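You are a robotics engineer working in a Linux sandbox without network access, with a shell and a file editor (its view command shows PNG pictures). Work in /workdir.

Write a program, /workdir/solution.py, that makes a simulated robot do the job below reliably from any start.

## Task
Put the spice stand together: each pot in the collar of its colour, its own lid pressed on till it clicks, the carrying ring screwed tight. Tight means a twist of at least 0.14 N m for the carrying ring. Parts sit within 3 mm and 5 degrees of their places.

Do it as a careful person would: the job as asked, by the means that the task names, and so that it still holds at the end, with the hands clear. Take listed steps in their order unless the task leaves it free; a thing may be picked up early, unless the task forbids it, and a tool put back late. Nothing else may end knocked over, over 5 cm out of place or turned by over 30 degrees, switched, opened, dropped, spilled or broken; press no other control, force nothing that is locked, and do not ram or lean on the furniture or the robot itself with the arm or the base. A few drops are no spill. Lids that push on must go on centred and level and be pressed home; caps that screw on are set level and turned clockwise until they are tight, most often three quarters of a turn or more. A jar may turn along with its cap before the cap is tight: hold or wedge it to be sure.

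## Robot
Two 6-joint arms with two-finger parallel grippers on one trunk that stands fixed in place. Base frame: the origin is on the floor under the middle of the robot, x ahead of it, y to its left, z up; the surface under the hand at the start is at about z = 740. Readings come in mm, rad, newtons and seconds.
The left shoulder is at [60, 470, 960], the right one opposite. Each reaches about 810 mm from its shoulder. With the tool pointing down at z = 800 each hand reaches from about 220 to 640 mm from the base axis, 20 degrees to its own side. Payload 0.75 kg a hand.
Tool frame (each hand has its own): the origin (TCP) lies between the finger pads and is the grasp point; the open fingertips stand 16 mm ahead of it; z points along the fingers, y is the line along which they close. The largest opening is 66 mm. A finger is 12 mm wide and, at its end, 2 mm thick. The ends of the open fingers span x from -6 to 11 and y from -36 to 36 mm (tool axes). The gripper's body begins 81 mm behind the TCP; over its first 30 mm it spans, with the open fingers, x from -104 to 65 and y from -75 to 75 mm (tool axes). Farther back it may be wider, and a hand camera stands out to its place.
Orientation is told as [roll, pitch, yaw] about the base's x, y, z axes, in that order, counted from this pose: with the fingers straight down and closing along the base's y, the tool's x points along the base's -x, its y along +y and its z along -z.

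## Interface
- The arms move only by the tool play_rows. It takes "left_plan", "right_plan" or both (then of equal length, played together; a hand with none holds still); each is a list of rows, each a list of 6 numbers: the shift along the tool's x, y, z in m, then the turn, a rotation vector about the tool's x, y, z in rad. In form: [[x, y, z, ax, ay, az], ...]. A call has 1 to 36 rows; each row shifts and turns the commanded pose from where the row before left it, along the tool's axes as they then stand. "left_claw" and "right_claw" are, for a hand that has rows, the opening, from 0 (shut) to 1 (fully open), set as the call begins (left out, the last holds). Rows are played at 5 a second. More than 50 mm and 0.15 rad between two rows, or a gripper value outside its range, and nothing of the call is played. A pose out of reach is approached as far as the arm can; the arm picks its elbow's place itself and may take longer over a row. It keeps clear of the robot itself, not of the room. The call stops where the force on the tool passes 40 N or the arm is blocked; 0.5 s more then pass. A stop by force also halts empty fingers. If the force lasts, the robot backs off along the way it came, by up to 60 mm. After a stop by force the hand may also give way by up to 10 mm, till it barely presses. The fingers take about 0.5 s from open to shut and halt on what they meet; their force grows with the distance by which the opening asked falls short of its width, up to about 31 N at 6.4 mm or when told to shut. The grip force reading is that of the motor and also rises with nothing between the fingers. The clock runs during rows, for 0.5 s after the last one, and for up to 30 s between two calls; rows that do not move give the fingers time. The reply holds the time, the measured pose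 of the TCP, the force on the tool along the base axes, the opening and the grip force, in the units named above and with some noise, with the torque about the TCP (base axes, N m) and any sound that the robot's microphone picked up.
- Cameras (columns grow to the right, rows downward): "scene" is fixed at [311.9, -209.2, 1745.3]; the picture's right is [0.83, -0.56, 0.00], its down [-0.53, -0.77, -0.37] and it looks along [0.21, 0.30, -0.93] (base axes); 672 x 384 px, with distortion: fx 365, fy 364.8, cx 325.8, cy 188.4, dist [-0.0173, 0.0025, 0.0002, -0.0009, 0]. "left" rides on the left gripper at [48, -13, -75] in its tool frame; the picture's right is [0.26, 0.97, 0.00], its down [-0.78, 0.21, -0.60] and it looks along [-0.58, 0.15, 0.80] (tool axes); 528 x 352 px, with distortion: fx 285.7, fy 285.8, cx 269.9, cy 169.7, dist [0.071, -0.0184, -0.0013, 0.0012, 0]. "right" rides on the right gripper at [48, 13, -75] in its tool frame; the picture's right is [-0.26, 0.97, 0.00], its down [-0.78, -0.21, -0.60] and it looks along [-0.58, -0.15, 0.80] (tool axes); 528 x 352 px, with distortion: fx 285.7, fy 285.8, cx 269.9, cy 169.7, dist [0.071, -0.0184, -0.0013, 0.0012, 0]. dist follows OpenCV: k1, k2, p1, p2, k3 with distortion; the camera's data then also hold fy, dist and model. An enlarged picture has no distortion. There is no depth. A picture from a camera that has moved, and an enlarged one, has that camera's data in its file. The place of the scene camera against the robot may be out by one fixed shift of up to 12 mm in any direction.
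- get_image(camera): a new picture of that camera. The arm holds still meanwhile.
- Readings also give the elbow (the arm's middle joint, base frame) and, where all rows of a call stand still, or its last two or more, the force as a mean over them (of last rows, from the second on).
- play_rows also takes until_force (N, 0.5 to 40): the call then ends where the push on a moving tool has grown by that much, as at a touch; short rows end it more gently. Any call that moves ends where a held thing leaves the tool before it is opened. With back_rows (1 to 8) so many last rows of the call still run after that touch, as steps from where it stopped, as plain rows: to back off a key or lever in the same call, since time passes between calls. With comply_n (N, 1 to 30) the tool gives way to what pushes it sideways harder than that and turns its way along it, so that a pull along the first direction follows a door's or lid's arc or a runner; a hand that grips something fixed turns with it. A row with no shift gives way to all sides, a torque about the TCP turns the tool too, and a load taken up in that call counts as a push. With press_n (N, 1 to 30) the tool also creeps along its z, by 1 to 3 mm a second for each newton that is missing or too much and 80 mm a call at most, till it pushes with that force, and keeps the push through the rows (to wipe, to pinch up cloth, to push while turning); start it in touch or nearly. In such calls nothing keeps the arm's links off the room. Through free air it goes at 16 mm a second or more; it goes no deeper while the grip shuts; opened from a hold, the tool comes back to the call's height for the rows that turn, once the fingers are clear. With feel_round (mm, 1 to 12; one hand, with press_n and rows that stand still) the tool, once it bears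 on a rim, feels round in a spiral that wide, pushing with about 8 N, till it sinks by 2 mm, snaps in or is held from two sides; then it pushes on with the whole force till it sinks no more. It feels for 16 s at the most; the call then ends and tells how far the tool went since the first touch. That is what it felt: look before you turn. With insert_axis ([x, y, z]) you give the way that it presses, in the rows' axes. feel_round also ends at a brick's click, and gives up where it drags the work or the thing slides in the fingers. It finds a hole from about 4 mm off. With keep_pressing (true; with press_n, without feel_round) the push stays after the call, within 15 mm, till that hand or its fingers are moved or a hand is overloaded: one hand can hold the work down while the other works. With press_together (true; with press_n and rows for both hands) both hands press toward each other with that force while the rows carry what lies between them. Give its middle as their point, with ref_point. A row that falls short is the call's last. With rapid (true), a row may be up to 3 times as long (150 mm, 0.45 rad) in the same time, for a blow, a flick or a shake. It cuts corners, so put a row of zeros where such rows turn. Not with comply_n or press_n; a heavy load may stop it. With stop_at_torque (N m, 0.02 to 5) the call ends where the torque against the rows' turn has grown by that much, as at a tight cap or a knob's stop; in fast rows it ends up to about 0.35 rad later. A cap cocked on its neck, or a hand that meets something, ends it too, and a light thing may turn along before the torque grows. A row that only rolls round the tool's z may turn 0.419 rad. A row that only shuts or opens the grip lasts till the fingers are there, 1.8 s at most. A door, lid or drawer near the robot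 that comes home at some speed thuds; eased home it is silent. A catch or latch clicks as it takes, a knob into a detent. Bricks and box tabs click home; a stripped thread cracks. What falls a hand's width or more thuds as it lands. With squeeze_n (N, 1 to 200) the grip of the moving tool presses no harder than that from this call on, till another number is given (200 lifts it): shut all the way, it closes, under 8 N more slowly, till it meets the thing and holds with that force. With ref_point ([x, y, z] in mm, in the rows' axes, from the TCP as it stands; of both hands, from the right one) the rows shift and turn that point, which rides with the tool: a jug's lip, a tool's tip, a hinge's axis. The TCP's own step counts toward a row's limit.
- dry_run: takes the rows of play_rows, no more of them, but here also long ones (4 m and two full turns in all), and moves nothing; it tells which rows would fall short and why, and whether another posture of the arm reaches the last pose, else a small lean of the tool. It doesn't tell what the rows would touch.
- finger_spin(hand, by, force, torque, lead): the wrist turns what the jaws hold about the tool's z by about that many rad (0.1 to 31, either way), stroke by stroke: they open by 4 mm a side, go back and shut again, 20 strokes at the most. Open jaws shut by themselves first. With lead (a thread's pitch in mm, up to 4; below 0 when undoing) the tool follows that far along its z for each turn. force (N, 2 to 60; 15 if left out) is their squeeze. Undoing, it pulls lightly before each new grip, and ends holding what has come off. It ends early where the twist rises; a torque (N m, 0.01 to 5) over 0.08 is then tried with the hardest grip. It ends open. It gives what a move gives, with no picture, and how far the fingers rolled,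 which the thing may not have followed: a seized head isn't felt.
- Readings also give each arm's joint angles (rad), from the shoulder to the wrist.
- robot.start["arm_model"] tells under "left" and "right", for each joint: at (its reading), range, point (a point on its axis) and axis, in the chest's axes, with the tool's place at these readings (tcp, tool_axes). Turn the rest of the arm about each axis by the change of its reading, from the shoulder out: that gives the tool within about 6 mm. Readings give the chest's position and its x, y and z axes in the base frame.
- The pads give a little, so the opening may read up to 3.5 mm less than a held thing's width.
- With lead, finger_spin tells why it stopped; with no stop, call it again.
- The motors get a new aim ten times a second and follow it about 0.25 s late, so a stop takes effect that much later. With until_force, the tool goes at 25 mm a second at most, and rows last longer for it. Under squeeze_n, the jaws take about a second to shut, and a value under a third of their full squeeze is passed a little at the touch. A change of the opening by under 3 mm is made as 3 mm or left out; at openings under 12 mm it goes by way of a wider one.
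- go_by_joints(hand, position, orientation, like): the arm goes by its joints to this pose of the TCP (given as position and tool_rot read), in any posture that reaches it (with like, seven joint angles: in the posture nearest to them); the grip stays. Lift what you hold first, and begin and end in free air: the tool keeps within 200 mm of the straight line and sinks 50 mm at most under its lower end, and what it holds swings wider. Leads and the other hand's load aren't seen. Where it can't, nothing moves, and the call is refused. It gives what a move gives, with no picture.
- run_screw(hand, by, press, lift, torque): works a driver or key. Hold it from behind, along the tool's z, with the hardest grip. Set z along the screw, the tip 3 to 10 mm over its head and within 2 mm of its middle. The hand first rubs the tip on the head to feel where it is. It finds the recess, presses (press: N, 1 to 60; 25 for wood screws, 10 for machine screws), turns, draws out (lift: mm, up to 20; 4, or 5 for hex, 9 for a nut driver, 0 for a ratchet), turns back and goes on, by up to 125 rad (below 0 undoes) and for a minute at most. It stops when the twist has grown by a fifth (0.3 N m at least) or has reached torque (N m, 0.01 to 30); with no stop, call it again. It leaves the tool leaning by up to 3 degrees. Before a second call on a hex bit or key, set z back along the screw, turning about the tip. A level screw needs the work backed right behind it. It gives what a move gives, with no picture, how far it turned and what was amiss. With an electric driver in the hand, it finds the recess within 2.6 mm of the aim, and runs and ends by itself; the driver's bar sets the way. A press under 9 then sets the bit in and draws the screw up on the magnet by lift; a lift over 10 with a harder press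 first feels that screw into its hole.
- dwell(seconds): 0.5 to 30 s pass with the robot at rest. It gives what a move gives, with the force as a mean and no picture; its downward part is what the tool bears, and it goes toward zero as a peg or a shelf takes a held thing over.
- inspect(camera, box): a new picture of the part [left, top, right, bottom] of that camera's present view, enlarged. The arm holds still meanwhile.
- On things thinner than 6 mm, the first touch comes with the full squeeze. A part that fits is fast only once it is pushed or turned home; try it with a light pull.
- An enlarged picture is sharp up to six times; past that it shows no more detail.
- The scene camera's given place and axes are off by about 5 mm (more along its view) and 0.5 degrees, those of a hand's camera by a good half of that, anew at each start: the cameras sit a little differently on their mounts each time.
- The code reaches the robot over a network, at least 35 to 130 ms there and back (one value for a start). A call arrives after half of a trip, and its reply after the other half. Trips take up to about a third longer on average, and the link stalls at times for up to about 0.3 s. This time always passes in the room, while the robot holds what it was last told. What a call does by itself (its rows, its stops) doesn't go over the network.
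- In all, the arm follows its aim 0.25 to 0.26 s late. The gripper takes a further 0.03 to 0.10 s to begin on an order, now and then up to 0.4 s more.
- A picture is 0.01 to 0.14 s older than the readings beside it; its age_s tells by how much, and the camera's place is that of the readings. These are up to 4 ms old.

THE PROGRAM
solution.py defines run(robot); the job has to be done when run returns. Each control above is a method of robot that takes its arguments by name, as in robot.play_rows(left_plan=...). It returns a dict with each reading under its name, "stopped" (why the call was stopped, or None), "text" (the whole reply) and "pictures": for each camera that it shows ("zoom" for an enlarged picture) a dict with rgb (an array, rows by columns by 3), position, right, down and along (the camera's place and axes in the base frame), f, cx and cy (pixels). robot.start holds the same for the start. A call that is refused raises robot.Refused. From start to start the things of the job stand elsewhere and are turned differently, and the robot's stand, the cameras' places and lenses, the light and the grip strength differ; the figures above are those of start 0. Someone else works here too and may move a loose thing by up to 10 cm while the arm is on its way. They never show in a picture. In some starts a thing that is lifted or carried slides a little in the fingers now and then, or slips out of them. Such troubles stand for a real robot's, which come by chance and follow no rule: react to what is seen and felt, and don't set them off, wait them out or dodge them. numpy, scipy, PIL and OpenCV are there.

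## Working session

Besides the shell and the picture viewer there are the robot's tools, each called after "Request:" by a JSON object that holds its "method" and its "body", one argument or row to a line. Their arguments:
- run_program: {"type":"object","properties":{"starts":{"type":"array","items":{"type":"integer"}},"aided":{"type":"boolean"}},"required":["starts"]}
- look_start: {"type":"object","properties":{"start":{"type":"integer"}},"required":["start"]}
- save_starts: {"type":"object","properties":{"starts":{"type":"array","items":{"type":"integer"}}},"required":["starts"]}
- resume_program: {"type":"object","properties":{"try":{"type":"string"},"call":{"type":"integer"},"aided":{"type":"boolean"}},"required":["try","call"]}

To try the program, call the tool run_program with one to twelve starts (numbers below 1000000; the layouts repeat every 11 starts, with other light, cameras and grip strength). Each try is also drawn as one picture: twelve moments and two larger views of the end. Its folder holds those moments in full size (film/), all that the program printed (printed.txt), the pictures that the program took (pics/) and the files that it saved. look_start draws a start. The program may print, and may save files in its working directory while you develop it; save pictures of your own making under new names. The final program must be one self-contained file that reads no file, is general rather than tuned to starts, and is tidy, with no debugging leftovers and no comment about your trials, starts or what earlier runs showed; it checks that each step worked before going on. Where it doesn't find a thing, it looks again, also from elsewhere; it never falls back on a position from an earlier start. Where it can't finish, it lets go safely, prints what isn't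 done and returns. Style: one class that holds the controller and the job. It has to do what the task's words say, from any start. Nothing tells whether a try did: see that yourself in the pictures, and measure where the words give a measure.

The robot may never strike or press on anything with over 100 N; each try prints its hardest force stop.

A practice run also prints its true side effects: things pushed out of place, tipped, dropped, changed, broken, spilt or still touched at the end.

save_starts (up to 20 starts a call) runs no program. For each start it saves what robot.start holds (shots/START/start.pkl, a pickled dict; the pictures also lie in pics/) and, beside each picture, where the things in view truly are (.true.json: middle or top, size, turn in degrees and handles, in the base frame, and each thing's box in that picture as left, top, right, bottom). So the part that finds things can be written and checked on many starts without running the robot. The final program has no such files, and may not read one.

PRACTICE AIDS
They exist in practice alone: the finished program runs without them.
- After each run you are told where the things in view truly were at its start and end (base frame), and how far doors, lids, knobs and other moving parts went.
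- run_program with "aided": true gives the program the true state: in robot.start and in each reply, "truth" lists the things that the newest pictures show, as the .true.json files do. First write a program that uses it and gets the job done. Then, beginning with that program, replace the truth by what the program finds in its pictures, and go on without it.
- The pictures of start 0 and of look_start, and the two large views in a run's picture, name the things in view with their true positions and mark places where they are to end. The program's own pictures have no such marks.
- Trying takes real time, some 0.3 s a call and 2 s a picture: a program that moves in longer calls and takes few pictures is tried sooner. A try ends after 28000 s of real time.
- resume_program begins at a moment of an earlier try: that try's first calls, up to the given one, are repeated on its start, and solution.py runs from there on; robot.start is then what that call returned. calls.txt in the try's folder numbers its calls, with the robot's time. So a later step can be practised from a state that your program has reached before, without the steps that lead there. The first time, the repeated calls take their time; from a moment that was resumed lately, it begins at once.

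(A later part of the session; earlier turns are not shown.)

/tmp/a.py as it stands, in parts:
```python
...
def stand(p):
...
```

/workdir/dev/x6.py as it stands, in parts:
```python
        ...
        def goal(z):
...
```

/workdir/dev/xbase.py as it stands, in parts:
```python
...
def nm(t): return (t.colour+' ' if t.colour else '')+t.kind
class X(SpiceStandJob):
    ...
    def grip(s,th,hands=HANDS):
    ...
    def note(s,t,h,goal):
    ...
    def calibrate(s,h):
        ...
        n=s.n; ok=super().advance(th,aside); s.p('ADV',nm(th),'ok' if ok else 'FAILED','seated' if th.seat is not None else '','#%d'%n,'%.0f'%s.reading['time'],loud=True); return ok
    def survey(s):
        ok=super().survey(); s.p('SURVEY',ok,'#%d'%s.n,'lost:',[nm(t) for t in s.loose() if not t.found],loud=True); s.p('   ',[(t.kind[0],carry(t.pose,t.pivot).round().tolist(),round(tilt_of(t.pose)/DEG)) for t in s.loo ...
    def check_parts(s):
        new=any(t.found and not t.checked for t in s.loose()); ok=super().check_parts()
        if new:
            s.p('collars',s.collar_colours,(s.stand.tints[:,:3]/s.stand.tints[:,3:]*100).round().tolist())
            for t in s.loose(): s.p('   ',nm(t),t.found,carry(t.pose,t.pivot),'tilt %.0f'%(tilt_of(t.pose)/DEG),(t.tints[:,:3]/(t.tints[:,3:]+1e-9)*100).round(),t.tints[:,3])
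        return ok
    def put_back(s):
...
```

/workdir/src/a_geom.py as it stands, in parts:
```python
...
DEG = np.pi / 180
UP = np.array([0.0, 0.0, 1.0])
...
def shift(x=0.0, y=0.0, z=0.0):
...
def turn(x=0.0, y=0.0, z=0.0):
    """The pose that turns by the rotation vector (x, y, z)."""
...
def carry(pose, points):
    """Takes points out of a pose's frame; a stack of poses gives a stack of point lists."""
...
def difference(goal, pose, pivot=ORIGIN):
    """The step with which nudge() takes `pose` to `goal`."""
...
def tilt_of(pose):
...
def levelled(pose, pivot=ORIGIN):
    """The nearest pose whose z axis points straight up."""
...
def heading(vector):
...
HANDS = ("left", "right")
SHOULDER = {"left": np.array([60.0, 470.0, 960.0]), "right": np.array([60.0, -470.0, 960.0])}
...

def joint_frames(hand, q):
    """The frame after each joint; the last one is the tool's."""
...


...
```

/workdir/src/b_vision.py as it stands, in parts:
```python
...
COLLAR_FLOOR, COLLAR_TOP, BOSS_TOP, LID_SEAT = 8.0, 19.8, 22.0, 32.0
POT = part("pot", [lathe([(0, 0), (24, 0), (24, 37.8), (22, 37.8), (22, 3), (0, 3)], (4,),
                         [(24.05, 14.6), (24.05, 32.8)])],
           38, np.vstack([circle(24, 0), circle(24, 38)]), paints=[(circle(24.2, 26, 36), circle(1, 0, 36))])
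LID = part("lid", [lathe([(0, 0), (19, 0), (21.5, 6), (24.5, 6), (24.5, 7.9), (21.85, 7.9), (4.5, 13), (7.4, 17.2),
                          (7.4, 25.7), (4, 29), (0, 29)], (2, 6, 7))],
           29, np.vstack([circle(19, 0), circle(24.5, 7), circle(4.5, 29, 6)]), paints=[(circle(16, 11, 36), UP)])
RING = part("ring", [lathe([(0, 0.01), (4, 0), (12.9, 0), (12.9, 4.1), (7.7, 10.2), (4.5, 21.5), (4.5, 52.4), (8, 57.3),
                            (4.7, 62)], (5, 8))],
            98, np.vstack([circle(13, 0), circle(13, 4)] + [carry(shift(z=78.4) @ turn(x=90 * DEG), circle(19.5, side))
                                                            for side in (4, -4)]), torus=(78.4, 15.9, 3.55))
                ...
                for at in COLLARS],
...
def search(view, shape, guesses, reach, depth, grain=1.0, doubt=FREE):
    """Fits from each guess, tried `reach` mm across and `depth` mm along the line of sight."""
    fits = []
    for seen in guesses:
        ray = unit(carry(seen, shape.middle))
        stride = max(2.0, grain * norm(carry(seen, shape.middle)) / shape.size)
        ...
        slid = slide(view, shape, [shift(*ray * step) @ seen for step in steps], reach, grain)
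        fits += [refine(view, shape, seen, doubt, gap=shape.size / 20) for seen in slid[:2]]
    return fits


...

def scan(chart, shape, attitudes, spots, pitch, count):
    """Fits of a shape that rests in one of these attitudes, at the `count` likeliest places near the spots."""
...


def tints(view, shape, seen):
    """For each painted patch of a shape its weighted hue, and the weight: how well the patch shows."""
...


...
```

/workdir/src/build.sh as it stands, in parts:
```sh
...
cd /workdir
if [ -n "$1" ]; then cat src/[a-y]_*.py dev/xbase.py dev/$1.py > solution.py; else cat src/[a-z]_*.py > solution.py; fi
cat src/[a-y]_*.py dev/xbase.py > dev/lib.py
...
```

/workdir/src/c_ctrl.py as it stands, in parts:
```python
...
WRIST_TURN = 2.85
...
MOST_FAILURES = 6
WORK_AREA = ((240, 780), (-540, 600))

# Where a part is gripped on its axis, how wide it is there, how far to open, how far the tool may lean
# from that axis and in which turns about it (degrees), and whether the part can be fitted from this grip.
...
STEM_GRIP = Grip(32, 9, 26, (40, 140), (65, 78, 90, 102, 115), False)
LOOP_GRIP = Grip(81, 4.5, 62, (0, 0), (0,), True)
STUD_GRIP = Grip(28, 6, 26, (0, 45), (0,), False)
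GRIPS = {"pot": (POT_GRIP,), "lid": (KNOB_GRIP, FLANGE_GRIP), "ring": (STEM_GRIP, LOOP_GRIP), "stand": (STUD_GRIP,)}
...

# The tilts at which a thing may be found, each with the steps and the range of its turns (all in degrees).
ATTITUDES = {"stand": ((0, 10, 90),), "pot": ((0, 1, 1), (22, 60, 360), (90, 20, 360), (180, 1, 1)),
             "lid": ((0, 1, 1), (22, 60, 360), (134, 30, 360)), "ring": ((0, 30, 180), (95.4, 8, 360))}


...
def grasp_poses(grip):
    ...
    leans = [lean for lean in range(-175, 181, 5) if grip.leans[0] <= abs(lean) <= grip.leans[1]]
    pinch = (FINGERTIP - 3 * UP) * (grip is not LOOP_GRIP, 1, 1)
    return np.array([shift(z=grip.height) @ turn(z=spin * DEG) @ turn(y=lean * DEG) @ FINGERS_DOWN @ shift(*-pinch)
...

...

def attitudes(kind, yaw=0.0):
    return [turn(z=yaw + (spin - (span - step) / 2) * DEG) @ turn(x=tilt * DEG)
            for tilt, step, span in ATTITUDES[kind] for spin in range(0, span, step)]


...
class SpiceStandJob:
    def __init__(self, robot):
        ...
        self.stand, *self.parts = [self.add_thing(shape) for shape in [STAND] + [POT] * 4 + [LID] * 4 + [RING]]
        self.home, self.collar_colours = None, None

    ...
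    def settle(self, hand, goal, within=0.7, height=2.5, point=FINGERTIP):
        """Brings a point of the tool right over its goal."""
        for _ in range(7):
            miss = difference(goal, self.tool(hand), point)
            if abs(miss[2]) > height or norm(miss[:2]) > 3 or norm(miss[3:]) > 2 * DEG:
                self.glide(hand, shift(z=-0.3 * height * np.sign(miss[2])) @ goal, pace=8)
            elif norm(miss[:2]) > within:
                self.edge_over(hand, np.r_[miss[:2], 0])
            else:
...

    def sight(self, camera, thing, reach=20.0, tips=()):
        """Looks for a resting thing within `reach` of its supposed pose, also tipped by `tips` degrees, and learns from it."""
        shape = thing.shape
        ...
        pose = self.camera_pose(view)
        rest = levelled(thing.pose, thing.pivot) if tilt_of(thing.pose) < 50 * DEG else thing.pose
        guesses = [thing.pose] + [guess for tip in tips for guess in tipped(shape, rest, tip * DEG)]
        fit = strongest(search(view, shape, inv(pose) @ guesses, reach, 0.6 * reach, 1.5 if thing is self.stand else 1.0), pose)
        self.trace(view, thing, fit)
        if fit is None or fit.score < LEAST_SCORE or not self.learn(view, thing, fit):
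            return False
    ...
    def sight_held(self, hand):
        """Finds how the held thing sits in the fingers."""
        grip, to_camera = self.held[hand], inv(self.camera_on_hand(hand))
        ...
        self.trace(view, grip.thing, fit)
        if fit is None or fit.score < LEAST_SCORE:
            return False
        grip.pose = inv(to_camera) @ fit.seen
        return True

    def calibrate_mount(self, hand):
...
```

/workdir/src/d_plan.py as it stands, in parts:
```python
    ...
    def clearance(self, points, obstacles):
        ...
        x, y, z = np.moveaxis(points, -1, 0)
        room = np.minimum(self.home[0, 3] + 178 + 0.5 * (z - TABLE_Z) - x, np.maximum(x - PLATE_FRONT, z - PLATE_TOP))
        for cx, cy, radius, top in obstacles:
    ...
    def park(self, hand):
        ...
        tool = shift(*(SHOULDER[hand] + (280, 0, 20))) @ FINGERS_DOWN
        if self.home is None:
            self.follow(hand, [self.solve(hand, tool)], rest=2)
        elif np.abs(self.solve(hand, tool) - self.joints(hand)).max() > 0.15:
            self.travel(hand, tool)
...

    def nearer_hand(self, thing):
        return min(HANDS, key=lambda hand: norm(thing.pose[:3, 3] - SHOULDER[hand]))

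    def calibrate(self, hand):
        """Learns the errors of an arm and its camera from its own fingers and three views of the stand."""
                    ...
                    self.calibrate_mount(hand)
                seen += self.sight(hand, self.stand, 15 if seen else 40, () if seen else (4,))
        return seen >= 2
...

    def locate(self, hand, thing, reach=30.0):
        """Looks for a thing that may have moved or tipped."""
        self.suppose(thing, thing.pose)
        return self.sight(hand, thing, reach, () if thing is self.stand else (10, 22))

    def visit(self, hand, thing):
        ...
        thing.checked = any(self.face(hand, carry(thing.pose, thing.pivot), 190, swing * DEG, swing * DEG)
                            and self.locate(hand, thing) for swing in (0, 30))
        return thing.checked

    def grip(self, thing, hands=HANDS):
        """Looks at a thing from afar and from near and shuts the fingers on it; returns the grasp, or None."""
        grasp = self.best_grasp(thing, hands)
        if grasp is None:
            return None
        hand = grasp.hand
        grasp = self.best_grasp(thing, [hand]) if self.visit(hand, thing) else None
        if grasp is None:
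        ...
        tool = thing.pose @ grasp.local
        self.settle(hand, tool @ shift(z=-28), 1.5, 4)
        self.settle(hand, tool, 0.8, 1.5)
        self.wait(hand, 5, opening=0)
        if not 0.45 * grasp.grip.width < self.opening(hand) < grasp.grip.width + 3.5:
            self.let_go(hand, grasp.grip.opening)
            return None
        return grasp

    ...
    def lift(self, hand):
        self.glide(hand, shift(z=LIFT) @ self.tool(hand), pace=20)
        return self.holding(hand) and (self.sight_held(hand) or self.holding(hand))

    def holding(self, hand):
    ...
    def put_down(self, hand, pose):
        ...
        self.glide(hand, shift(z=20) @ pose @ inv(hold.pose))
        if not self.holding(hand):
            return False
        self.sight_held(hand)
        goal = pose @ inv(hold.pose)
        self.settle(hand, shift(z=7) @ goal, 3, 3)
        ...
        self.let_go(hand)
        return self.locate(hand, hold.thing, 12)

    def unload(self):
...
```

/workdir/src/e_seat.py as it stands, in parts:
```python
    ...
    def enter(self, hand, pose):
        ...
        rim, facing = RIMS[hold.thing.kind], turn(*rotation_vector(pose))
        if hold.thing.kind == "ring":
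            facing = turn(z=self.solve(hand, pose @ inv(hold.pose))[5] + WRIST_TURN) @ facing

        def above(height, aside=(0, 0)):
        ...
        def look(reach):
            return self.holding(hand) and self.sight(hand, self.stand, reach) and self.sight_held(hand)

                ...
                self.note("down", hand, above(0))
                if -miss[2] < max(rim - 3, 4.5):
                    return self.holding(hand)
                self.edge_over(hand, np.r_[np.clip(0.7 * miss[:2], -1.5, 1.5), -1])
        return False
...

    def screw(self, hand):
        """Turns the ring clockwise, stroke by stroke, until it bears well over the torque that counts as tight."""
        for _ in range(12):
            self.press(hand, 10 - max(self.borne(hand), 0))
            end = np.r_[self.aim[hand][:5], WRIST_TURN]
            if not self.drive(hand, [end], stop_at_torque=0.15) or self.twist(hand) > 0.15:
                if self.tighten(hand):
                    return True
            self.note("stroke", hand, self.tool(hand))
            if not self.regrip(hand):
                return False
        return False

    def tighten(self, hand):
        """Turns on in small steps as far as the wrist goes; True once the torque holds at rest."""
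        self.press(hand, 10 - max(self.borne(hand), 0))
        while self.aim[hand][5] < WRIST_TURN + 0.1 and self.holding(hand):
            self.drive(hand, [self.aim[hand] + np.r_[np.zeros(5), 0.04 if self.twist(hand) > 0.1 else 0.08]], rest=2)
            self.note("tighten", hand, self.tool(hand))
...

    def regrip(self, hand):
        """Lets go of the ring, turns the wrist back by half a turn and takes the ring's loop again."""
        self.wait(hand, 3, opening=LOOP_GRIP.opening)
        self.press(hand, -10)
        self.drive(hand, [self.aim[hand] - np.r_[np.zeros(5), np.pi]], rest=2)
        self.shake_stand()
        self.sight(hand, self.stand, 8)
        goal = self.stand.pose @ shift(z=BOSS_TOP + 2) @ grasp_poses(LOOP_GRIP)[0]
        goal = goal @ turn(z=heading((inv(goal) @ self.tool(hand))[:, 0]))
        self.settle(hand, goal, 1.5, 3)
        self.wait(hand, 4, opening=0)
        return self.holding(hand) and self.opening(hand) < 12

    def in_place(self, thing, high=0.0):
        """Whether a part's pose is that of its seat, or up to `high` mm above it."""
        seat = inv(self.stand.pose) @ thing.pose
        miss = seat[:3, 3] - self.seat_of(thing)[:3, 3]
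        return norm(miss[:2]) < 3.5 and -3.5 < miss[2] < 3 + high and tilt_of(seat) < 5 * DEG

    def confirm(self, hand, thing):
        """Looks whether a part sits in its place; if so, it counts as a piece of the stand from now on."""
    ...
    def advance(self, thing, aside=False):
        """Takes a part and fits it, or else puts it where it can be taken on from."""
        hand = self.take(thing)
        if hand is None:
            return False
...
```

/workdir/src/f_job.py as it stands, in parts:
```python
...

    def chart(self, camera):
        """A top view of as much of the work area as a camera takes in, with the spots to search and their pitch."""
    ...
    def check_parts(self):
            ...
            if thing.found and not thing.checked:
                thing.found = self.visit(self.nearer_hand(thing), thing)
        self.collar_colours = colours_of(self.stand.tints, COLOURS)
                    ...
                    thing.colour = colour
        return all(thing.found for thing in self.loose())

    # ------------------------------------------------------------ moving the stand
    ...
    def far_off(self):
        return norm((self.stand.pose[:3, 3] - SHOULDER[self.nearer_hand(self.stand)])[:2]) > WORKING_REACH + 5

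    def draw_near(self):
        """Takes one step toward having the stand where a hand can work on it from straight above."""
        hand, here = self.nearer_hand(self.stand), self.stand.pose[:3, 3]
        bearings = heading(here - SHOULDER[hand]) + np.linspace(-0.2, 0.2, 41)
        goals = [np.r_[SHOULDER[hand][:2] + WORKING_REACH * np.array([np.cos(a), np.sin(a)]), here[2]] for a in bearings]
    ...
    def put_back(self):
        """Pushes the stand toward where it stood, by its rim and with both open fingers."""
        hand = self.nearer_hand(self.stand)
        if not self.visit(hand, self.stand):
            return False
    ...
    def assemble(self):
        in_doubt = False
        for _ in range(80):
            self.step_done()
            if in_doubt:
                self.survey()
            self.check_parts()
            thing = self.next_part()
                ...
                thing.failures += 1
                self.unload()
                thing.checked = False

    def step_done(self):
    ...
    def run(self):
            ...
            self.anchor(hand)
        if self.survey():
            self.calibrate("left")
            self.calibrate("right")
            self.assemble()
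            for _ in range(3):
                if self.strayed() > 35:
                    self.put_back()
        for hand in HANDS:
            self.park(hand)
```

View /tmp/m.png

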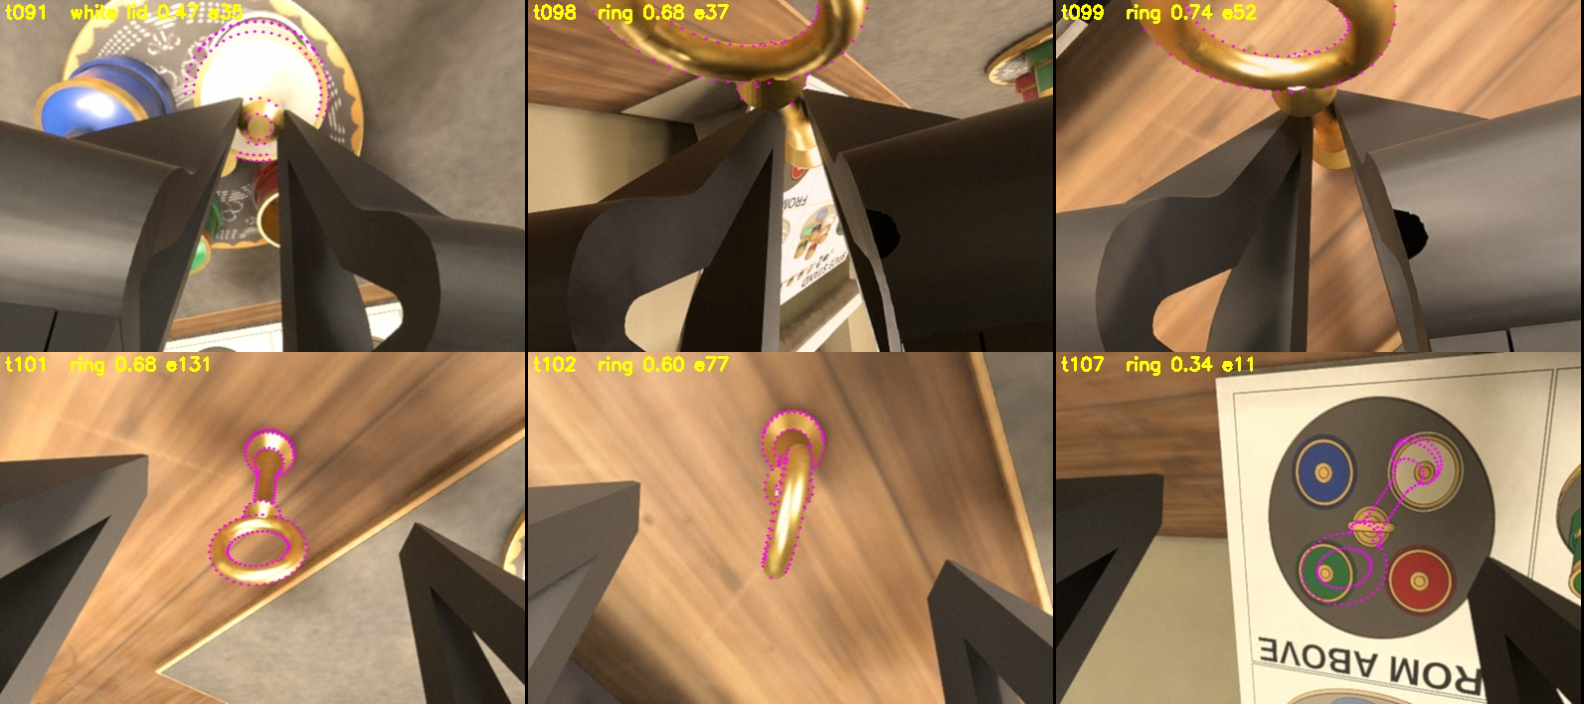

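```bash
cd /workdir && grep -n "LOOP_GRIP =" runs/02[2-7]_start10/solution.py | cut -c1-120; grep -n -A6 "^def grasp_poses" runs/025_start10/solution.py; sed -n '/^160 /,/^176 /p;/^393 /,/^402 /p;/^455 /,/^464 /p' runs/031_start10/joints.txt | sed 's/<grip.*aim/ aim/' | cut -c1-190; python3 dev/mont.py 3 runs/031_start10/t{103,104,105}.jpg
```

```text
runs/022_start10/solution.py:467:LOOP_GRIP = Grip(77, 40, 62, (0, 0), (90,), True)
runs/023_start10/solution.py:469:LOOP_GRIP = Grip(77, 40, 62, (0, 0), (90,), True)
runs/024_start10/solution.py:469:LOOP_GRIP = Grip(77, 40, 62, (0, 0), (90,), True)
runs/025_start10/solution.py:469:LOOP_GRIP = Grip(77, 40, 62, (0, 0), (90,), True)
runs/026_start10/solution.py:469:LOOP_GRIP = Grip(77, 40, 62, (0, 0), (90,), True)
runs/027_start10/solution.py:469:LOOP_GRIP = Grip(77, 40, 62, (0, 0), (90,), True)
480:def grasp_poses(grip):
481-    """A grip's tool poses in the part's frame; the fingertips pass the part's axis by 3 mm."""
482-    leans = [lean for lean in range(-175, 181, 5) if grip.leans[0] <= abs(lean) <= grip.leans[1]]
483-    return np.array([shift(z=grip.height) @ turn(z=spin * DEG) @ turn(y=lean * DEG) @ FINGERS_DOWN
484-                     @ shift(*(3 * UP - FINGERTIP)) for spin in grip.spins for lean in leans])
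485-
486-
160 237.2 l travel aim [-0.198  0.999  0.741 -0.252  1.314 -1.982] q [-0.201  0.988  0.747 -0.255  1.312 -1.979] p [638.8 302.7 833.7] F [ 0.8 -0.3  2. ] M [ 2. 14. -1.] w 66.0
162 240.3 l glide<settle aim [-0.19   1.003  0.825 -0.256  1.242 -1.962] q [-0.194  0.993  0.817 -0.262  1.246 -1.962] p [634.5 307.6 809.5] F [ 1.8 -0.7  2.4] M [ 7. 16. -6.] w 66.0
163 241.3 l edge_over<settle aim [-0.189  1.011  0.809 -0.256  1.25  -1.962] q [-0.192  1.     0.817 -0.262  1.248 -1.963] p [633.7 308.8 805.8] F [-13.6   2.1   1. ] M [  0. -16.   7.] w 66
164 242.9 l glide<settle aim [-0.189  0.959  0.827 -0.251  1.236 -1.961] q [-0.19   0.998  0.822 -0.258  1.241 -1.958] p [634.3 309.7 805.6] F [14.8 -3.3 -2.7] M [ 4. 13. -7.] w 66.0
165 244.1 l glide<settle aim [-0.196  0.955  0.806 -0.252  1.235 -1.966] q [-0.194  0.991  0.815 -0.257  1.236 -1.963] p [637.4 307.7 811.1] F [ 1.9  0.1 -4.3] M [-6. 13. -6.] w 66.0
166 245.1 l edge_over<settle aim [-0.196  0.946  0.824 -0.253  1.227 -1.964] q [-0.194  0.979  0.824 -0.258  1.229 -1.963] p [638.4 307.  816.2] F [14.9 -3.3 -2.2] M [ 6.  8. -1.] w 66.0
167 246.7 l glide<settle aim [-0.195  0.999  0.807 -0.253  1.249 -1.966] q [-0.195  0.979  0.824 -0.258  1.237 -1.965] p [636.6 306.9 815.7] F [-7.7  0.7  0.8] M [  1. -17.   5.] w 66.0
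168 247.7 l glide<settle aim [-0.189  1.005  0.803 -0.254  1.254 -1.962] q [-0.19   0.988  0.822 -0.258  1.243 -1.962] p [634.9 309.3 811.4] F [-14.    1.9   1.4] M [  5. -15.   3.] w 66.0
169 249.3 l glide<settle aim [-0.205  1.063  0.782 -0.26   1.205 -1.964] q [-0.202  1.052  0.787 -0.258  1.211 -1.963] p [638.8 302.5 784.2] F [-13.1   3.2   2.3] M [ 7. 15. -7.] w 66.0
170 250.3 l edge_over<settle aim [-0.208  1.06   0.788 -0.26   1.201 -1.965] q [-0.204  1.052  0.787 -0.258  1.204 -1.963] p [639.5 300.7 784. ] F [-0.4  0.8  2.2] M [  7.  14. -10.] w 66.0
171 251.3 l edge_over<settle aim [-0.208  1.051  0.807 -0.261  1.192 -1.963] q [-0.204  1.052  0.806 -0.26   1.194 -1.963] p [636.4 301.2 778.8] F [ 6.9 -0.7  1.7] M [ 5. 15. -6.] w 66.0
172 252.9 l glide<settle aim [-0.206  1.011  0.789 -0.262  1.212 -1.963] q [-0.204  1.051  0.784 -0.269  1.222 -1.96 ] p [637. 299. 786.] F [-0.3  0.4 -3.3] M [  6. -14.   6.] w 66.0
173 253.9 l glide<settle aim [-0.206  1.007  0.815 -0.253  1.197 -1.968] q [-0.204  1.044  0.806 -0.262  1.203 -1.963] p [636.  301.  782.9] F [16.3 -3.3 -3.3] M [-3. 14. -4.] w 66.0
174 254.9 l edge_over<settle aim [-0.205  1.018  0.794 -0.252  1.207 -1.97 ] q [-0.204  1.044  0.805 -0.262  1.204 -1.965] p [636.4 300.8 783.8] F [-2.1  0.9 -3.6] M [ -8. -16.   5.] w 66.0
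175 255.9 l edge_over<settle aim [-0.204  1.026  0.777 -0.251  1.216 -1.971] q [-0.204  1.044  0.789 -0.26   1.211 -1.967] p [639.  300.8 788.2] F [-4.1  0.5 -2.5] M [ -5. -16.   6.] w 66.0
176 257.7 l wait aim [-0.204  1.026  0.777 -0.251  1.216 -1.971] q [-0.204  1.044  0.78  -0.26   1.22  -1.969] p [640.  300.5 791.3] F [ 2.  -0.8 -2.4] M [ 0. 12. -5.] w 47.1
393 519.8 l edge_over<settle aim [-0.946  1.041  0.799  0.201  0.951  2.622] q [-0.942  1.025  0.81   0.216  0.942  2.618] p [469.  -38.2 804.8] F [-5.7  9.8  0.5] M [-17.  -2.   0.] w 35.6
394 520.9 l edge_over<settle aim [-0.946  1.052  0.776  0.2    0.962  2.625] q [-0.942  1.037  0.789  0.216  0.953  2.618] p [469.6 -39.4 803.8] F [-8.2 12.2  1.4] M [-16.  -4.  -3.] w 35.6
395 522.6 l glide<settle aim [-0.928  1.144  0.675  0.181  0.967  2.644] q [-0.929  1.136  0.667  0.187  0.976  2.644] p [479.9 -43.7 780.4] F [-9.5 13.   2. ] M [-14. -12.  -3.] w 35.6
396 523.6 l edge_over<settle aim [-0.929  1.158  0.645  0.179  0.982  2.646] q [-0.929  1.148  0.642  0.185  0.99   2.646] p [480.9 -44.9 780.2] F [-9.6 13.1  2. ] M [-11. -12.  -1.] w 35.6
397 524.6 l edge_over<settle aim [-0.931  1.162  0.637  0.179  0.986  2.646] q [-0.929  1.152  0.635  0.185  0.993  2.646] p [481.3 -45.3 780.2] F [-10.2  13.    1.7] M [-10. -13.   1.] w 35
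398 525.6 l edge_over<settle aim [-0.932  1.162  0.638  0.18   0.985  2.644] q [-0.929  1.157  0.625  0.185  0.998  2.646] p [481.8 -45.7 780. ] F [-4.5  6.7  2.2] M [5. 2. 2.] w 35.6
399 527.4 l glide<settle aim [-0.937  1.094  0.689  0.199  0.952  2.634] q [-0.932  1.129  0.681  0.208  0.962  2.635] p [480.8 -44.3 781.8] F [  9.6 -13.2  -3.6] M [8. 7. 6.] w 35.6
400 528.4 l edge_over<settle aim [-0.939  1.101  0.676  0.199  0.959  2.633] q [-0.935  1.129  0.67   0.208  0.967  2.635] p [480.4 -46.7 785.3] F [-1.9  3.3 -1.7] M [-14.  -5.  -3.] w 35.6
401 529.4 l glide<settle aim [-0.931  1.094  0.687  0.188  0.953  2.635] q [-0.934  1.129  0.672  0.202  0.963  2.634] p [481.1 -46.9 785.8] F [  9.9 -12.9  -3.6] M [16.  4. -3.] w 35.6
402 531.3 l wait aim [-0.931  1.094  0.687  0.188  0.953  2.635] q [-0.932  1.126  0.682  0.202  0.956  2.634] p [480.5 -46.1 784.3] F [  7.3 -11.1   0.2] M [ 6.  1. -1.] w 13.6
455 604.2 l glide<settle aim [-1.056  0.934  0.958 -0.027  1.362  0.003] q [-1.059  0.923  0.956 -0.012  1.36  -0.003] p [323.   -6.4 801.9] F [ 1.1 -2.8  2.8] M [18.  5.  0.] w 35.6
456 605.2 l edge_over<settle aim [-1.056  0.923  0.979 -0.027  1.352  0.004] q [-1.059  0.923  0.974 -0.012  1.351 -0.002] p [321.6  -3.4 797.1] F [ 2.3 -5.9  1.1] M [19.  2. -1.] w 35.6
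457 607.2 l glide<settle aim [-1.057  0.967  1.004 -0.027  1.3   -0.007] q [-1.059  0.958  0.995 -0.012  1.307 -0.007] p [319.8  -0.1 771.6] F [-1.6  2.1  1.6] M [ 9.  3. -3.] w 35.6
458 608.2 l glide<settle aim [-1.057  0.967  1.004 -0.028  1.295 -0.007] q [-1.058  0.96   0.995 -0.014  1.3   -0.01 ] p [320.5  -0.7 771.4] F [-0.8  0.   2.6] M [13.  4. -4.] w 35.6
459 609.8 l glide<settle aim [-1.058  0.915  1.003 -0.027  1.295  0.002] q [-1.058  0.955  0.995 -0.012  1.3   -0.007] p [321.3  -1.5 774. ] F [ 1.3 -2.4 -3.5] M [-10.  -1.   6.] w 35.6
460 610.8 l edge_over<settle aim [-1.059  0.916  1.    -0.027  1.296  0.001] q [-1.058  0.953  0.991 -0.012  1.304 -0.007] p [321.5  -2.3 775.4] F [-0.4  0.5 -3.4] M [-16.  -5.   3.] w 35.6
461 611.8 l glide<settle aim [-1.059  0.914  1.002 -0.027  1.296  0.001] q [-1.058  0.953  0.991 -0.012  1.304 -0.007] p [321.6  -2.5 775.9] F [ 3.5 -4.9 -4.3] M [-6.  1.  6.] w 35.6
462 612.8 l glide<settle aim [-1.059  0.915  1.003 -0.027  1.295  0.001] q [-1.058  0.953  0.991 -0.012  1.304 -0.007] p [321.3  -2.6 776.1] F [ 2.7 -3.3 -3.3] M [-7.  2.  3.] w 35.6
463 613.8 l glide<settle aim [-1.06   0.916  1.004 -0.028  1.293  0.001] q [-1.059  0.951  0.991 -0.012  1.3   -0.007] p [321.4  -3.3 776.6] F [  6.4 -10.   -2.7] M [13.  8. -1.] w 35.6
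464 615.6 l wait aim [-1.06   0.916  1.004 -0.028  1.293  0.001] q [-1.059  0.951  0.991 -0.016  1.3   -0.007] p [320.9  -3.5 777. ] F [ 3.1 -6.5 -1.7] M [-3. -9.  2.] w 13.9
```

View /tmp/m.png

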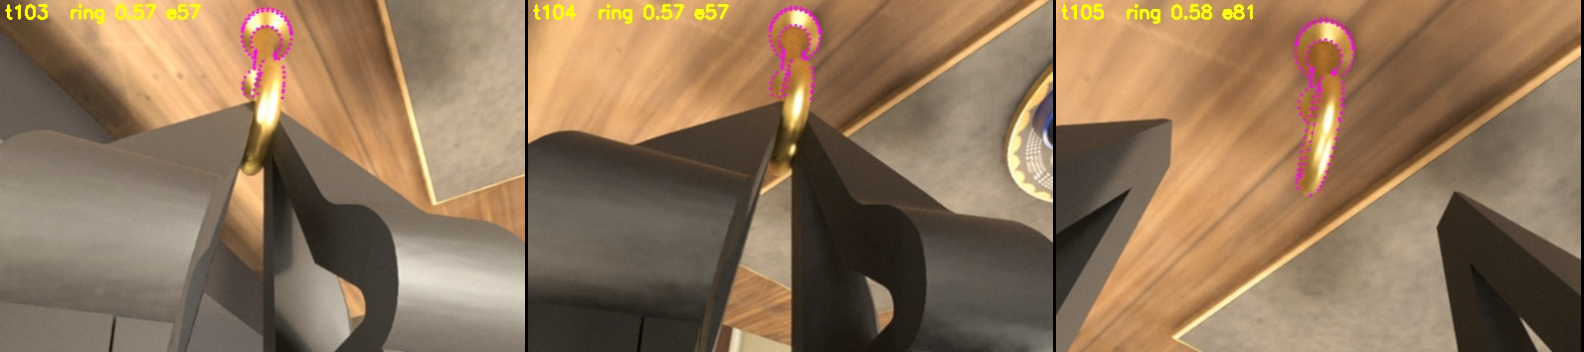

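```bash
cd /workdir
cat > dev/ed.py <<'E'
def sub(p,pairs):
    p='/workdir/src/'+p; s=open(p).read()
    for a,b in pairs:
        assert s.count(a)==1,(p,s.count(a),a)
        s=s.replace(a,b)
    open(p,'w').write(s)
def between(p,a,b,new):
    p='/workdir/src/'+p; s=open(p).read(); i=s.index(a); j=s.index(b,i+1) if b else len(s)
    open(p,'w').write(s[:i]+new+s[j:])
E
cd dev; python3 - <<'E'
from ed import *
sub('b_vision.py',[
('''        fits += [refine(view, shape, seen, doubt, gap=shape.size / 20) for seen in slid[:2]]
    return fits
''','''        starts += slid[:2]
    return [refine(view, shape, seen, doubt, gap=shape.size / 20) for seen in starts]
'''),
('''    fits = []
    for seen in guesses:
        ray''','''    starts = [guesses[0]]
    for seen in guesses:
        ray'''),
])
sub('c_ctrl.py',[
('LOOP_GRIP = Grip(81, 4.5, 62, (0, 0), (0,), True)\n','LOOP_GRIP = Grip(77, 40, 62, (0, 0), (90,), True)\nWRENCH_GRIP = Grip(81, 4.5, 62, (0, 0), (0,), True)\n'),
('(grip is not LOOP_GRIP, 1, 1)','(grip is not WRENCH_GRIP, 1, 1)'),
('self.home, self.collar_colours = None, None','self.home, self.back_line, self.collar_colours, self.mirages = None, WORK_AREA[0][1], None, []'),
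('''        for _ in range(7):
            miss = difference(goal, self.tool(hand), point)
            if abs(miss[2]) > height or norm(miss[:2]) > 3 or norm(miss[3:]) > 2 * DEG:
                self.glide(hand, shift(z=-0.3 * height * np.sign(miss[2])) @ goal, pace=8)
            elif norm(miss[:2]) > within:
''','''        for leeway in (1, 1, 1.1, 1.25, 1.4, 1.6, 1.8, 2, 2.3, 2.6):
            miss = difference(goal, self.tool(hand), point) / leeway
            if abs(miss[2]) > height or norm(miss[:2]) > 3 or norm(miss[3:]) > 2 * DEG:
                self.glide(hand, shift(z=-0.3 * height * np.sign(miss[2])) @ goal, pace=8)
            elif norm(miss[:2]) > within:
'''),
('self.edge_over(hand, np.r_[miss[:2], 0])','self.edge_over(hand, np.r_[miss[:2] * leeway, 0])'),
('''        """Brings a point of the tool right over its goal."""''','''        """Brings a point of the tool right over its goal, making do with less the longer it takes."""'''),
('''# The tilts at which a thing may be found, each with the steps and the range of its turns (all in degrees).
ATTITUDES = {"stand": ((0, 10, 90),), "pot": ((0, 1, 1), (22, 60, 360), (90, 20, 360), (180, 1, 1)),
             "lid": ((0, 1, 1), (22, 60, 360), (134, 30, 360)), "ring": ((0, 30, 180), (95.4, 8, 360))}
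''','''# The tilts at which a thing may be found, each with the step and the range of its turns (all in degrees);
# on top of the stand, a part may also be propped up at other tilts.
ATTITUDES = {"stand": ((0, 10, 90),), "pot": ((0, 1, 1), (22, 60, 360), (90, 20, 360), (180, 1, 1)),
             "lid": ((0, 1, 1), (22, 60, 360), (134, 30, 360)), "ring": ((0, 30, 180), (95.4, 8, 360))}
PROPPED = {"pot": ((45, 30, 360), (68, 20, 360), (112, 20, 360)),
           "lid": ((45, 30, 360), (68, 30, 360), (90, 20, 360), (112, 30, 360), (157, 60, 360), (180, 1, 1)),
           "ring": ((20, 15, 360), (40, 10, 360), (65, 8, 360), (125, 8, 360))}
'''),
('''def attitudes(kind, yaw=0.0):
    return [turn(z=yaw + (spin - (span - step) / 2) * DEG) @ turn(x=tilt * DEG)
            for tilt, step, span in ATTITUDES[kind] for spin in range(0, span, step)]
''','''def attitudes(tilts, yaw=0.0):
    return [turn(z=yaw + (spin - (span - step) / 2) * DEG) @ turn(x=tilt * DEG)
            for tilt, step, span in tilts for spin in range(0, span, step)]
'''),
('''    def sight(self, camera, thing, reach=20.0, tips=()):
        """Looks for a resting thing within `reach` of its supposed pose, also tipped by `tips` degrees, and learns from it."""''',
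'''    def sight(self, camera, thing, reach, others=()):
        """Looks for a resting thing within `reach` of its supposed pose or of other poses, and learns from it."""'''),
('''        rest = levelled(thing.pose, thing.pivot) if tilt_of(thing.pose) < 50 * DEG else thing.pose
        guesses = [thing.pose] + [guess for tip in tips for guess in tipped(shape, rest, tip * DEG)]
        fit = strongest(search(view, shape, inv(pose) @ guesses, reach, 0.6 * reach, 1.5 if thing is self.stand else 1.0), pose)
''','''        guesses = inv(pose) @ [thing.pose, *others]
        fit = strongest(search(view, shape, guesses, reach, 0.6 * reach, 1.5 if thing is self.stand else 1.0), pose)
'''),
('''        """Finds how the held thing sits in the fingers."""''','''        """Finds how the held thing sits in the fingers, if it shows clearly enough."""'''),
('''        if fit is None or fit.score < LEAST_SCORE:
            return False
        grip.pose = inv(to_camera) @ fit.seen
        return True
''','''        if fit.score > LEAST_SCORE + 0.02 * min(norm(difference(fit.seen, guesses[0], shape.middle)[:3]), 6):
            grip.pose = inv(to_camera) @ fit.seen
'''),
('if fit is None or fit.score < LEAST_SCORE or not','if fit.score < LEAST_SCORE or not'),
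])
sub('d_plan.py',[
('self.home[0, 3] + 178 + 0.5 * (z - TABLE_Z) - x','self.back_line + 0.5 * (z - TABLE_Z) - x'),
('''        if self.home is None:
            self.follow(hand, [self.solve(hand, tool)], rest=2)
        elif np''','''        if np'''),
('''    def nearer_hand(self, thing):
        return min(HANDS, key=lambda hand: norm(thing.pose[:3, 3] - SHOULDER[hand]))

''',''),
('''seen += self.sight(hand, self.stand, 15 if seen else 40, () if seen else (4,))''',
 '''tips = () if seen else tipped(STAND, self.stand.pose, 4 * DEG)
                seen += self.sight(hand, self.stand, 15 if seen else 40, tips)'''),
('''    def locate(self, hand, thing, reach=30.0):
        """Looks for a thing that may have moved or tipped."""
        self.suppose(thing, thing.pose)
        return self.sight(hand, thing, reach, () if thing is self.stand else (10, 22))
''','''    def locate(self, camera, thing, reach=30.0):
        """Looks for a thing that may have moved, turned or tipped."""
        self.suppose(thing, thing.pose)
        if thing is self.stand:
            others = [thing.pose @ turn(z=spin * DEG) for spin in (-40, -30, -20, -10, 10, 20, 30, 40)]
        else:
            rest = levelled(thing.pose, thing.pivot) if tilt_of(thing.pose) < 35 * DEG else thing.pose
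            others = tipped(thing.shape, rest, 10 * DEG) + tipped(thing.shape, rest, 22 * DEG)[1:]
        return self.sight(camera, thing, reach, others)
'''),
('''                            and self.locate(hand, thing) for swing in (0, 30))
        return thing.checked
''','''                            and self.locate(hand, thing) for swing in (0, 30))
        if not thing.checked:
            self.missed(thing)
        return thing.checked

    def missed(self, thing):
        """Notes that a thing is not where it seemed to be."""
        thing.checked = False
        self.mirages.append((thing.shape, carry(thing.pose, thing.pivot)))
'''),
('''            self.let_go(hand, grasp.grip.opening)
            return None''','''            self.let_go(hand, grasp.grip.opening)
            self.missed(thing)
            return None'''),
('self.settle(hand, tool @ shift(z=-28), 1.5, 4)\n        self.settle(hand, tool, 0.8, 1.5)','self.settle(hand, tool @ shift(z=-28), 2.5, 5)\n        self.settle(hand, tool, 1.2, 1.5)'),
('''        return self.holding(hand) and (self.sight_held(hand) or self.holding(hand))
''','''        return self.check_hold(hand)

    def check_hold(self, hand):
        """Whether the part is still in the fingers; if so, looks how it sits there."""
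        if self.holding(hand):
            self.sight_held(hand)
        return self.holding(hand)
'''),
('''        if not self.holding(hand):
            return False
        self.sight_held(hand)
        goal''','''        if not self.check_hold(hand):
            return False
        goal'''),
('''        return self.locate(hand, hold.thing, 12)
''','''        hold.thing.checked = self.locate(hand, hold.thing, 12) or self.visit(hand, hold.thing)
        return hold.thing.checked
'''),
])
sub('a_geom.py',[('''def joint_frames(''','''def nearer_hand(point):
    return "left" if point[1] > 0 else "right"


def joint_frames(''')])
sub('e_seat.py',[
('''        if hold.thing.kind == "ring":
            facing = turn(z=self.solve(hand, pose @ inv(hold.pose))[5] + WRIST_TURN) @ facing
''',''),
('self.sight(hand, self.stand, reach) and self.sight_held(hand)','self.sight(hand, self.stand, reach) and self.check_hold(hand)'),
('''                if -miss[2] < max(rim - 3, 4.5):
                    return self.holding(hand)
''','''                if -miss[2] < max(rim - 3, 4.5) or "snap" in self.sounds or not self.holding(hand):
                    return self.holding(hand)
'''),
('''        hand = self.take(thing)
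''','''        if thing.kind == "pot" and self.in_place(thing):
            return self.confirm(nearer_hand(thing.pose[:3, 3]), thing)
        hand = self.take(thing)
'''),
])
between('e_seat.py','    def screw(','    def tighten(','''    def screw(self, hand):
        """Turns the ring clockwise, stroke by stroke, until it bears well over the torque that counts as tight."""
        self.stroke(hand)
        for _ in range(12):
            if not self.regrip(hand):
                return False
            if not self.stroke(hand) and self.tighten(hand):
                return True
        return False

    def stroke(self, hand):
        """Presses lightly and turns the wrist clockwise to its end; False if the torque rose on the way."""
        self.press(hand, 10 - max(self.borne(hand), 0))
        free = self.drive(hand, [np.r_[self.aim[hand][:5], WRIST_TURN]], stop_at_torque=0.15)
        self.note("stroke", hand, self.stand.pose @ shift(z=BOSS_TOP) @ inv(self.held[hand].pose))
        return free and self.twist(hand) < 0.15

''')
between('e_seat.py','    def regrip(','    def in_place(','''    def regrip(self, hand):
        """Lets go of the ring, turns the wrist back and takes the ring's loop by its flat sides."""
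        hold = self.held[hand]
        seat = shift(z=BOSS_TOP + 1.5) @ turn(z=heading((inv(self.stand.pose) @ self.tool(hand) @ hold.pose)[:3, 0]))
        self.wait(hand, 3, opening=WRENCH_GRIP.opening)
        self.press(hand, -10)
        grasps = seat @ SYMMETRY["ring"] @ grasp_poses(WRENCH_GRIP)[0]
        rolls = self.solve(hand, self.stand.pose @ grasps)[:, 5]
        if not np.isfinite(rolls).all():
            return False
        choice = np.where(rolls > -WRIST_TURN, rolls, np.inf).argmin()
        self.drive(hand, [np.r_[self.aim[hand][:5], rolls[choice]]], rest=2)
        self.shake_stand()
        self.sight(hand, self.stand, 8)
        self.settle(hand, self.stand.pose @ grasps[choice], 1.2, 2)
        self.wait(hand, 4, opening=0)
        hold.pose, hold.grip = inv(self.tool(hand)) @ self.stand.pose @ seat, WRENCH_GRIP
        return self.holding(hand) and self.opening(hand) < 12

''')
between('f_job.py','    def chart(','    def check_parts(','''    def charts(self, zoom, places=()):
        """Yields top views with their cameras: the scene camera's, then the hands' from one place after another."""
        for hand in HANDS:
            self.park(hand)
        yield "scene", self.chart("scene", zoom)
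        for point in [*places, *SWEEP]:
            hand = nearer_hand(point)
            self.take_turn(hand)
            if self.face(hand, np.array([*point[:2], BOARD_Z]), 330):
                yield hand, self.chart(hand, 1)

    def chart(self, camera, zoom):
        """A top view of as much of the work area as a camera takes in, with spots to search round."""
        lens, pose = self.lens[camera], self.camera_now(camera)
        pitch = max(30.0, 0.06 * (pose[2, 3] - BOARD_Z))
        pixels, tile = project(lens, carry(inv(pose), grid(pitch))), lens.size / zoom
        inside = ((pixels > -15) & (pixels < lens.size + 15)).all(axis=1)
        corners = np.array(list(product(np.linspace(0, 1, int(np.ceil(zoom))), repeat=2))) * (lens.size - tile)
        views = [self.view(camera, np.r_[corner, corner + tile]) for corner in corners
                 if (np.abs(pixels[inside] - corner - tile / 2) < tile / 2).all(axis=1).any()]
        chart = chart_of(views, pose, grid(pitch))
        chart.spots, chart.pitch = grid(pitch)[inside], pitch
        return chart

    def find_stand(self):
        for camera, chart in self.charts(1.9):
            guesses = attitudes(ATTITUDES["stand"], heading(self.stand.pose[:3, 0]))
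            fit = strongest(scan(chart, self.stand.shape, guesses, chart.spots, 2), chart.told)
            if fit and fit.score > 0.35:
                self.suppose(self.stand, chart.told @ fit.seen)
                if self.sight(camera, self.stand, 15):
                    return True
        return False

    def candidates(self, chart, shape, on_stand):
        """What may be a loose part of this shape, on top of the stand or beside it; each with its weight."""
        off_middle = norm((chart.spots - self.stand.pose[:3, 3])[:, :2], axis=1)
        if on_stand:
            spots, tilts = chart.spots[off_middle < 91 + chart.pitch] + 20 * UP, ATTITUDES[shape.name] + PROPPED[shape.name]
        else:
            spots, tilts = chart.spots[off_middle > 91 - chart.pitch / 2], ATTITUDES[shape.name]
        found = []
        for fit in scan(chart, shape, attitudes(tilts), spots, 18, 15 if on_stand else 1.5):
            pose = chart.told @ fit.seen
            middle = carry(pose, shape.middle)
            if (fit.score > LEAST_SCORE and fit.evidence > 50 and middle[0] < self.back_line
                    and (on_stand or norm((middle - self.stand.pose[:3, 3])[:2]) > 100)):
                doubts = sum(seemed is shape and norm((middle - at)[:2]) < 25 for seemed, at in self.mirages)
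                found.append(SimpleNamespace(shape=shape, pose=pose, middle=middle,
                                             weight=fit.evidence * 0.4 ** doubts * (0.75 if on_stand else 1)))
        return found

    def share_out(self, candidates, sought):
        """Gives the likeliest candidates to the sought parts; True if each got one that leaves little doubt."""
        for thing in sought:
            thing.found = thing.checked = False
            thing.tints[:] = 0
        clear = 0
        for candidate in sorted(candidates, key=lambda candidate: -candidate.weight):
            takers = [thing for thing in sought if thing.shape is candidate.shape and not thing.found]
            rivals = [thing for thing in self.standing_about() if thing.seat is None or thing.shape is candidate.shape
                      or thing.kind == "lid" and candidate.shape is POT]
            if takers and all(norm((candidate.middle - carry(rival.pose, rival.pivot))[:2]) > 36 for rival in rivals):
                self.suppose(takers[0], candidate.pose)
                takers[0].found = True
                clear += candidate.weight > 80
        return clear == len(sought)

    def still_there(self, chart, thing):
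        fits = search(chart, thing.shape, [inv(chart.told) @ thing.pose], 12, 0, doubt=(30, 30, 3, 0.03, 0.03, 0.03))
        return max(fit.score for fit in fits) > LEAST_SCORE + 0.05

    def survey(self):
        """Finds the loose parts that are not, or no longer, where they were last checked."""
        lost = [thing.pose[:3, 3] for thing in self.loose() if thing.colour and not thing.checked]
        sought, candidates = None, []
        for _, chart in self.charts(3.8, lost[:2]):
            if sought is None:
                sought = [thing for thing in self.loose() if not (thing.checked and self.still_there(chart, thing))]
            for on_stand in (False, True):
                for shape in (POT, LID, RING):
                    if any(thing.shape is shape for thing in sought):
                        candidates += self.candidates(chart, shape, on_stand)
                if self.share_out(candidates, sought):
                    return

    def take_stock(self):
        """Looks afresh where the stand and all loose parts are."""
        for hand in HANDS:
            self.park(hand)
        if self.locate("scene", self.stand) or self.find_stand():
            self.survey()

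''')
sub('f_job.py',[
('self.visit(self.nearer_hand(thing), thing)','self.visit(nearer_hand(thing.pose[:3, 3]), thing)'),
('''        return all(thing.found for thing in self.loose())
''',''),
('''        return norm((self.stand.pose[:3, 3] - SHOULDER[self.nearer_hand(self.stand)])[:2]) > WORKING_REACH + 5''',
 '''        return min(norm((self.stand.pose[:3, 3] - SHOULDER[hand])[:2]) for hand in HANDS) > WORKING_REACH + 5'''),
('''        hand, here = self.nearer_hand(self.stand), self.stand.pose[:3, 3]
''','''        here = self.stand.pose[:3, 3]
        hand = nearer_hand(here)
'''),
('''        hand = self.nearer_hand(self.stand)
''','''        hand = nearer_hand(self.stand.pose[:3, 3])
'''),
('''            if in_doubt:
                self.survey()
''','''            if in_doubt:
                self.take_stock()
'''),
('''                self.unload()
                thing.checked = False
''','''                self.unload()
'''),
('''        in_doubt = False
''','''        in_doubt = True
'''),
('''        if self.survey():
            self.calibrate("left")
            self.calibrate("right")
            self.assemble()
            for _ in range(3):
                if self.strayed() > 35:
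                    self.put_back()
        for hand in HANDS:
            self.park(hand)
''','''        if self.find_stand():
            self.back_line = self.stand.pose[0, 3] + 178
            self.calibrate("left")
            self.calibrate("right")
            self.home = self.stand.pose.copy()
            self.finish()

    def finish(self):
        self.assemble()
        for _ in range(3):
            if self.strayed() > 35:
                self.put_back()
        for hand in HANDS:
            self.park(hand)
'''),
])
sub('c_ctrl.py',[('WORK_AREA = ((240, 780), (-540, 600))\n','WORK_AREA = ((240, 780), (-540, 600))\nSWEEP = [np.array([500.0, y, BOARD_Z]) for y in (110, 340, -110, -340)]\n')])
between('b_vision.py','def scan(','def tints(','''def scan(chart, shape, attitudes, spots, count, depth=1.5):
    """Fits of a shape that rests in one of these attitudes, at the `count` likeliest places round the spots."""
    rests = [shift(*-carry(attitude, shape.middle)[:2], -carry(attitude, shape.hull)[:, 2].min()) @ attitude
             for attitude in attitudes]
    to_camera, peaks, fits = inv(chart.told), [], []
    guesses = [to_camera @ shift(*spot) @ rest for rest in rests for spot in spots]
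    for seen in slide(chart, shape, guesses, chart.pitch / 2 + 2, 1.5) if guesses else ():
        if len(peaks) < count and all(norm(carry(seen, shape.middle) - carry(peak, shape.middle)) > 20 for peak in peaks):
            peaks.append(seen)
    for seen in peaks:
        guesses = tipped(shape, seen, 10 * DEG) + [to_camera @ levelled(chart.told @ seen, shape.middle)]
        fits.append(strongest(search(chart, shape, guesses, 12, 0, 1.5, (30, 30, depth, 0.1, 0.1, 0.1)), chart.told))
    return fits


''')
s=open('xbase.py').read()
a=s.index('    def survey(s)'); b=s.index('    def check_parts')
s=s[:a]+'''    def survey(s):
        super().survey(); s.p('SURVEY','#%d'%s.n,'new:',[t.kind for t in s.loose() if t.found and not t.checked] if any(t.colour for t in s.parts) else '','lost:',[nm(t) for t in s.loose() if not t.found],loud=True); s.p('   ',[(t.kind[0],carry(t.pose,t.pivot).round().tolist(),round(tilt_of(t.pose)/DEG)) for t in s.loose() if t.found and not t.checked])
    def candidates(s,chart,shape,on):
        t0=time.process_time(); c=super().candidates(chart,shape,on); s.p('   cand',shape.name,on,'%.0fs'%(time.process_time()-t0),[(round(k.weight),k.middle.round().tolist(),round(tilt_of(k.pose)/DEG)) for k in sorted(c,key=lambda k:-k.weight)[:6]]); return c
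    def chart(s,camera,zoom):
        c=super().chart(camera,zoom); cv2.imwrite('chart%03d.jpg'%s.n,c.rgb[:,:,::-1]); return c
'''+s[b:]
open('xbase.py','w').write(s)
E
cd ..; src/build.sh x9; grep -n "grep" /dev/null; python3 -c "
import sys; sys.path.insert(0,'dev'); import lib"
```

```text
(no output)
```

Request:
{"method": "run_program", "body": {
  "starts": [10],
  "aided": true
}}

```text
start 10: the program ran to its end; ended at 739 s after 483 calls; force stops 0; side effects: none; picture: runs/032_start10/film.png
truly, at the start (base frame, mm): round spice stand middle [539.0, 115.0, 766.0], turned -94.0 degrees; red spice pot middle [685.0, 129.0, 769.0], turned -101.0 degrees; green spice pot middle [639.0, 295.0, 769.0], turned 63.0 degrees; blue spice pot middle [594.0, -108.0, 769.0], turned -92.0 degrees; white spice pot middle [540.0, 461.0, 769.0], turned 80.0 degrees; red pot lid middle [422.0, 401.0, 764.0], turned 105.0 degrees; green pot lid middle [486.0, -50.0, 764.0], turned -23.0 degrees; blue pot lid middle [472.0, 294.0, 764.0], turned -25.0 degrees; white pot lid middle [443.0, -219.0, 764.0], turned -134.0 degrees; carrying ring middle [654.0, -149.0, 759.0], turned -24.0 degrees; grey felt board middle [549.0, 139.0, 750.0], turned -92.0 degrees
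truly, at the end (base frame, mm): round spice stand middle [511.0, 137.0, 766.0], turned -95.0 degrees; red spice pot middle [553.0, 173.0, 777.0], turned 179.0 degrees; green spice pot middle [547.0, 94.0, 777.0], turned 58.0 degrees; blue spice pot middle [468.0, 101.0, 777.0], turned -39.0 degrees; white spice pot middle [475.0, 180.0, 777.0], turned 45.0 degrees; red pot lid middle [553.0, 173.0, 805.0], turned -38.0 degrees; green pot lid middle [547.0, 94.0, 805.0], turned -87.0 degrees; blue pot lid middle [468.0, 101.0, 805.0], turned 3.0 degrees; white pot lid middle [475.0, 180.0, 805.0], turned -80.0 degrees; carrying ring middle [511.0, 137.0, 821.0], turned -35.0 degrees
SURVEY #38 new:  lost: []
ADV white pot ok seated #77 154
ADV red pot ok seated #103 196
ADV green pot ok seated #131 233
ADV blue pot ok seated #160 314
ADV blue lid ok seated #221 350
ADV green lid ok seated #248 400
ADV white lid ok  #282 434
ADV white lid ok seated #305 479
ADV red lid ok seated #339 520
ADV ring ok  #370 560
ADV ring ok seated #393 735
```

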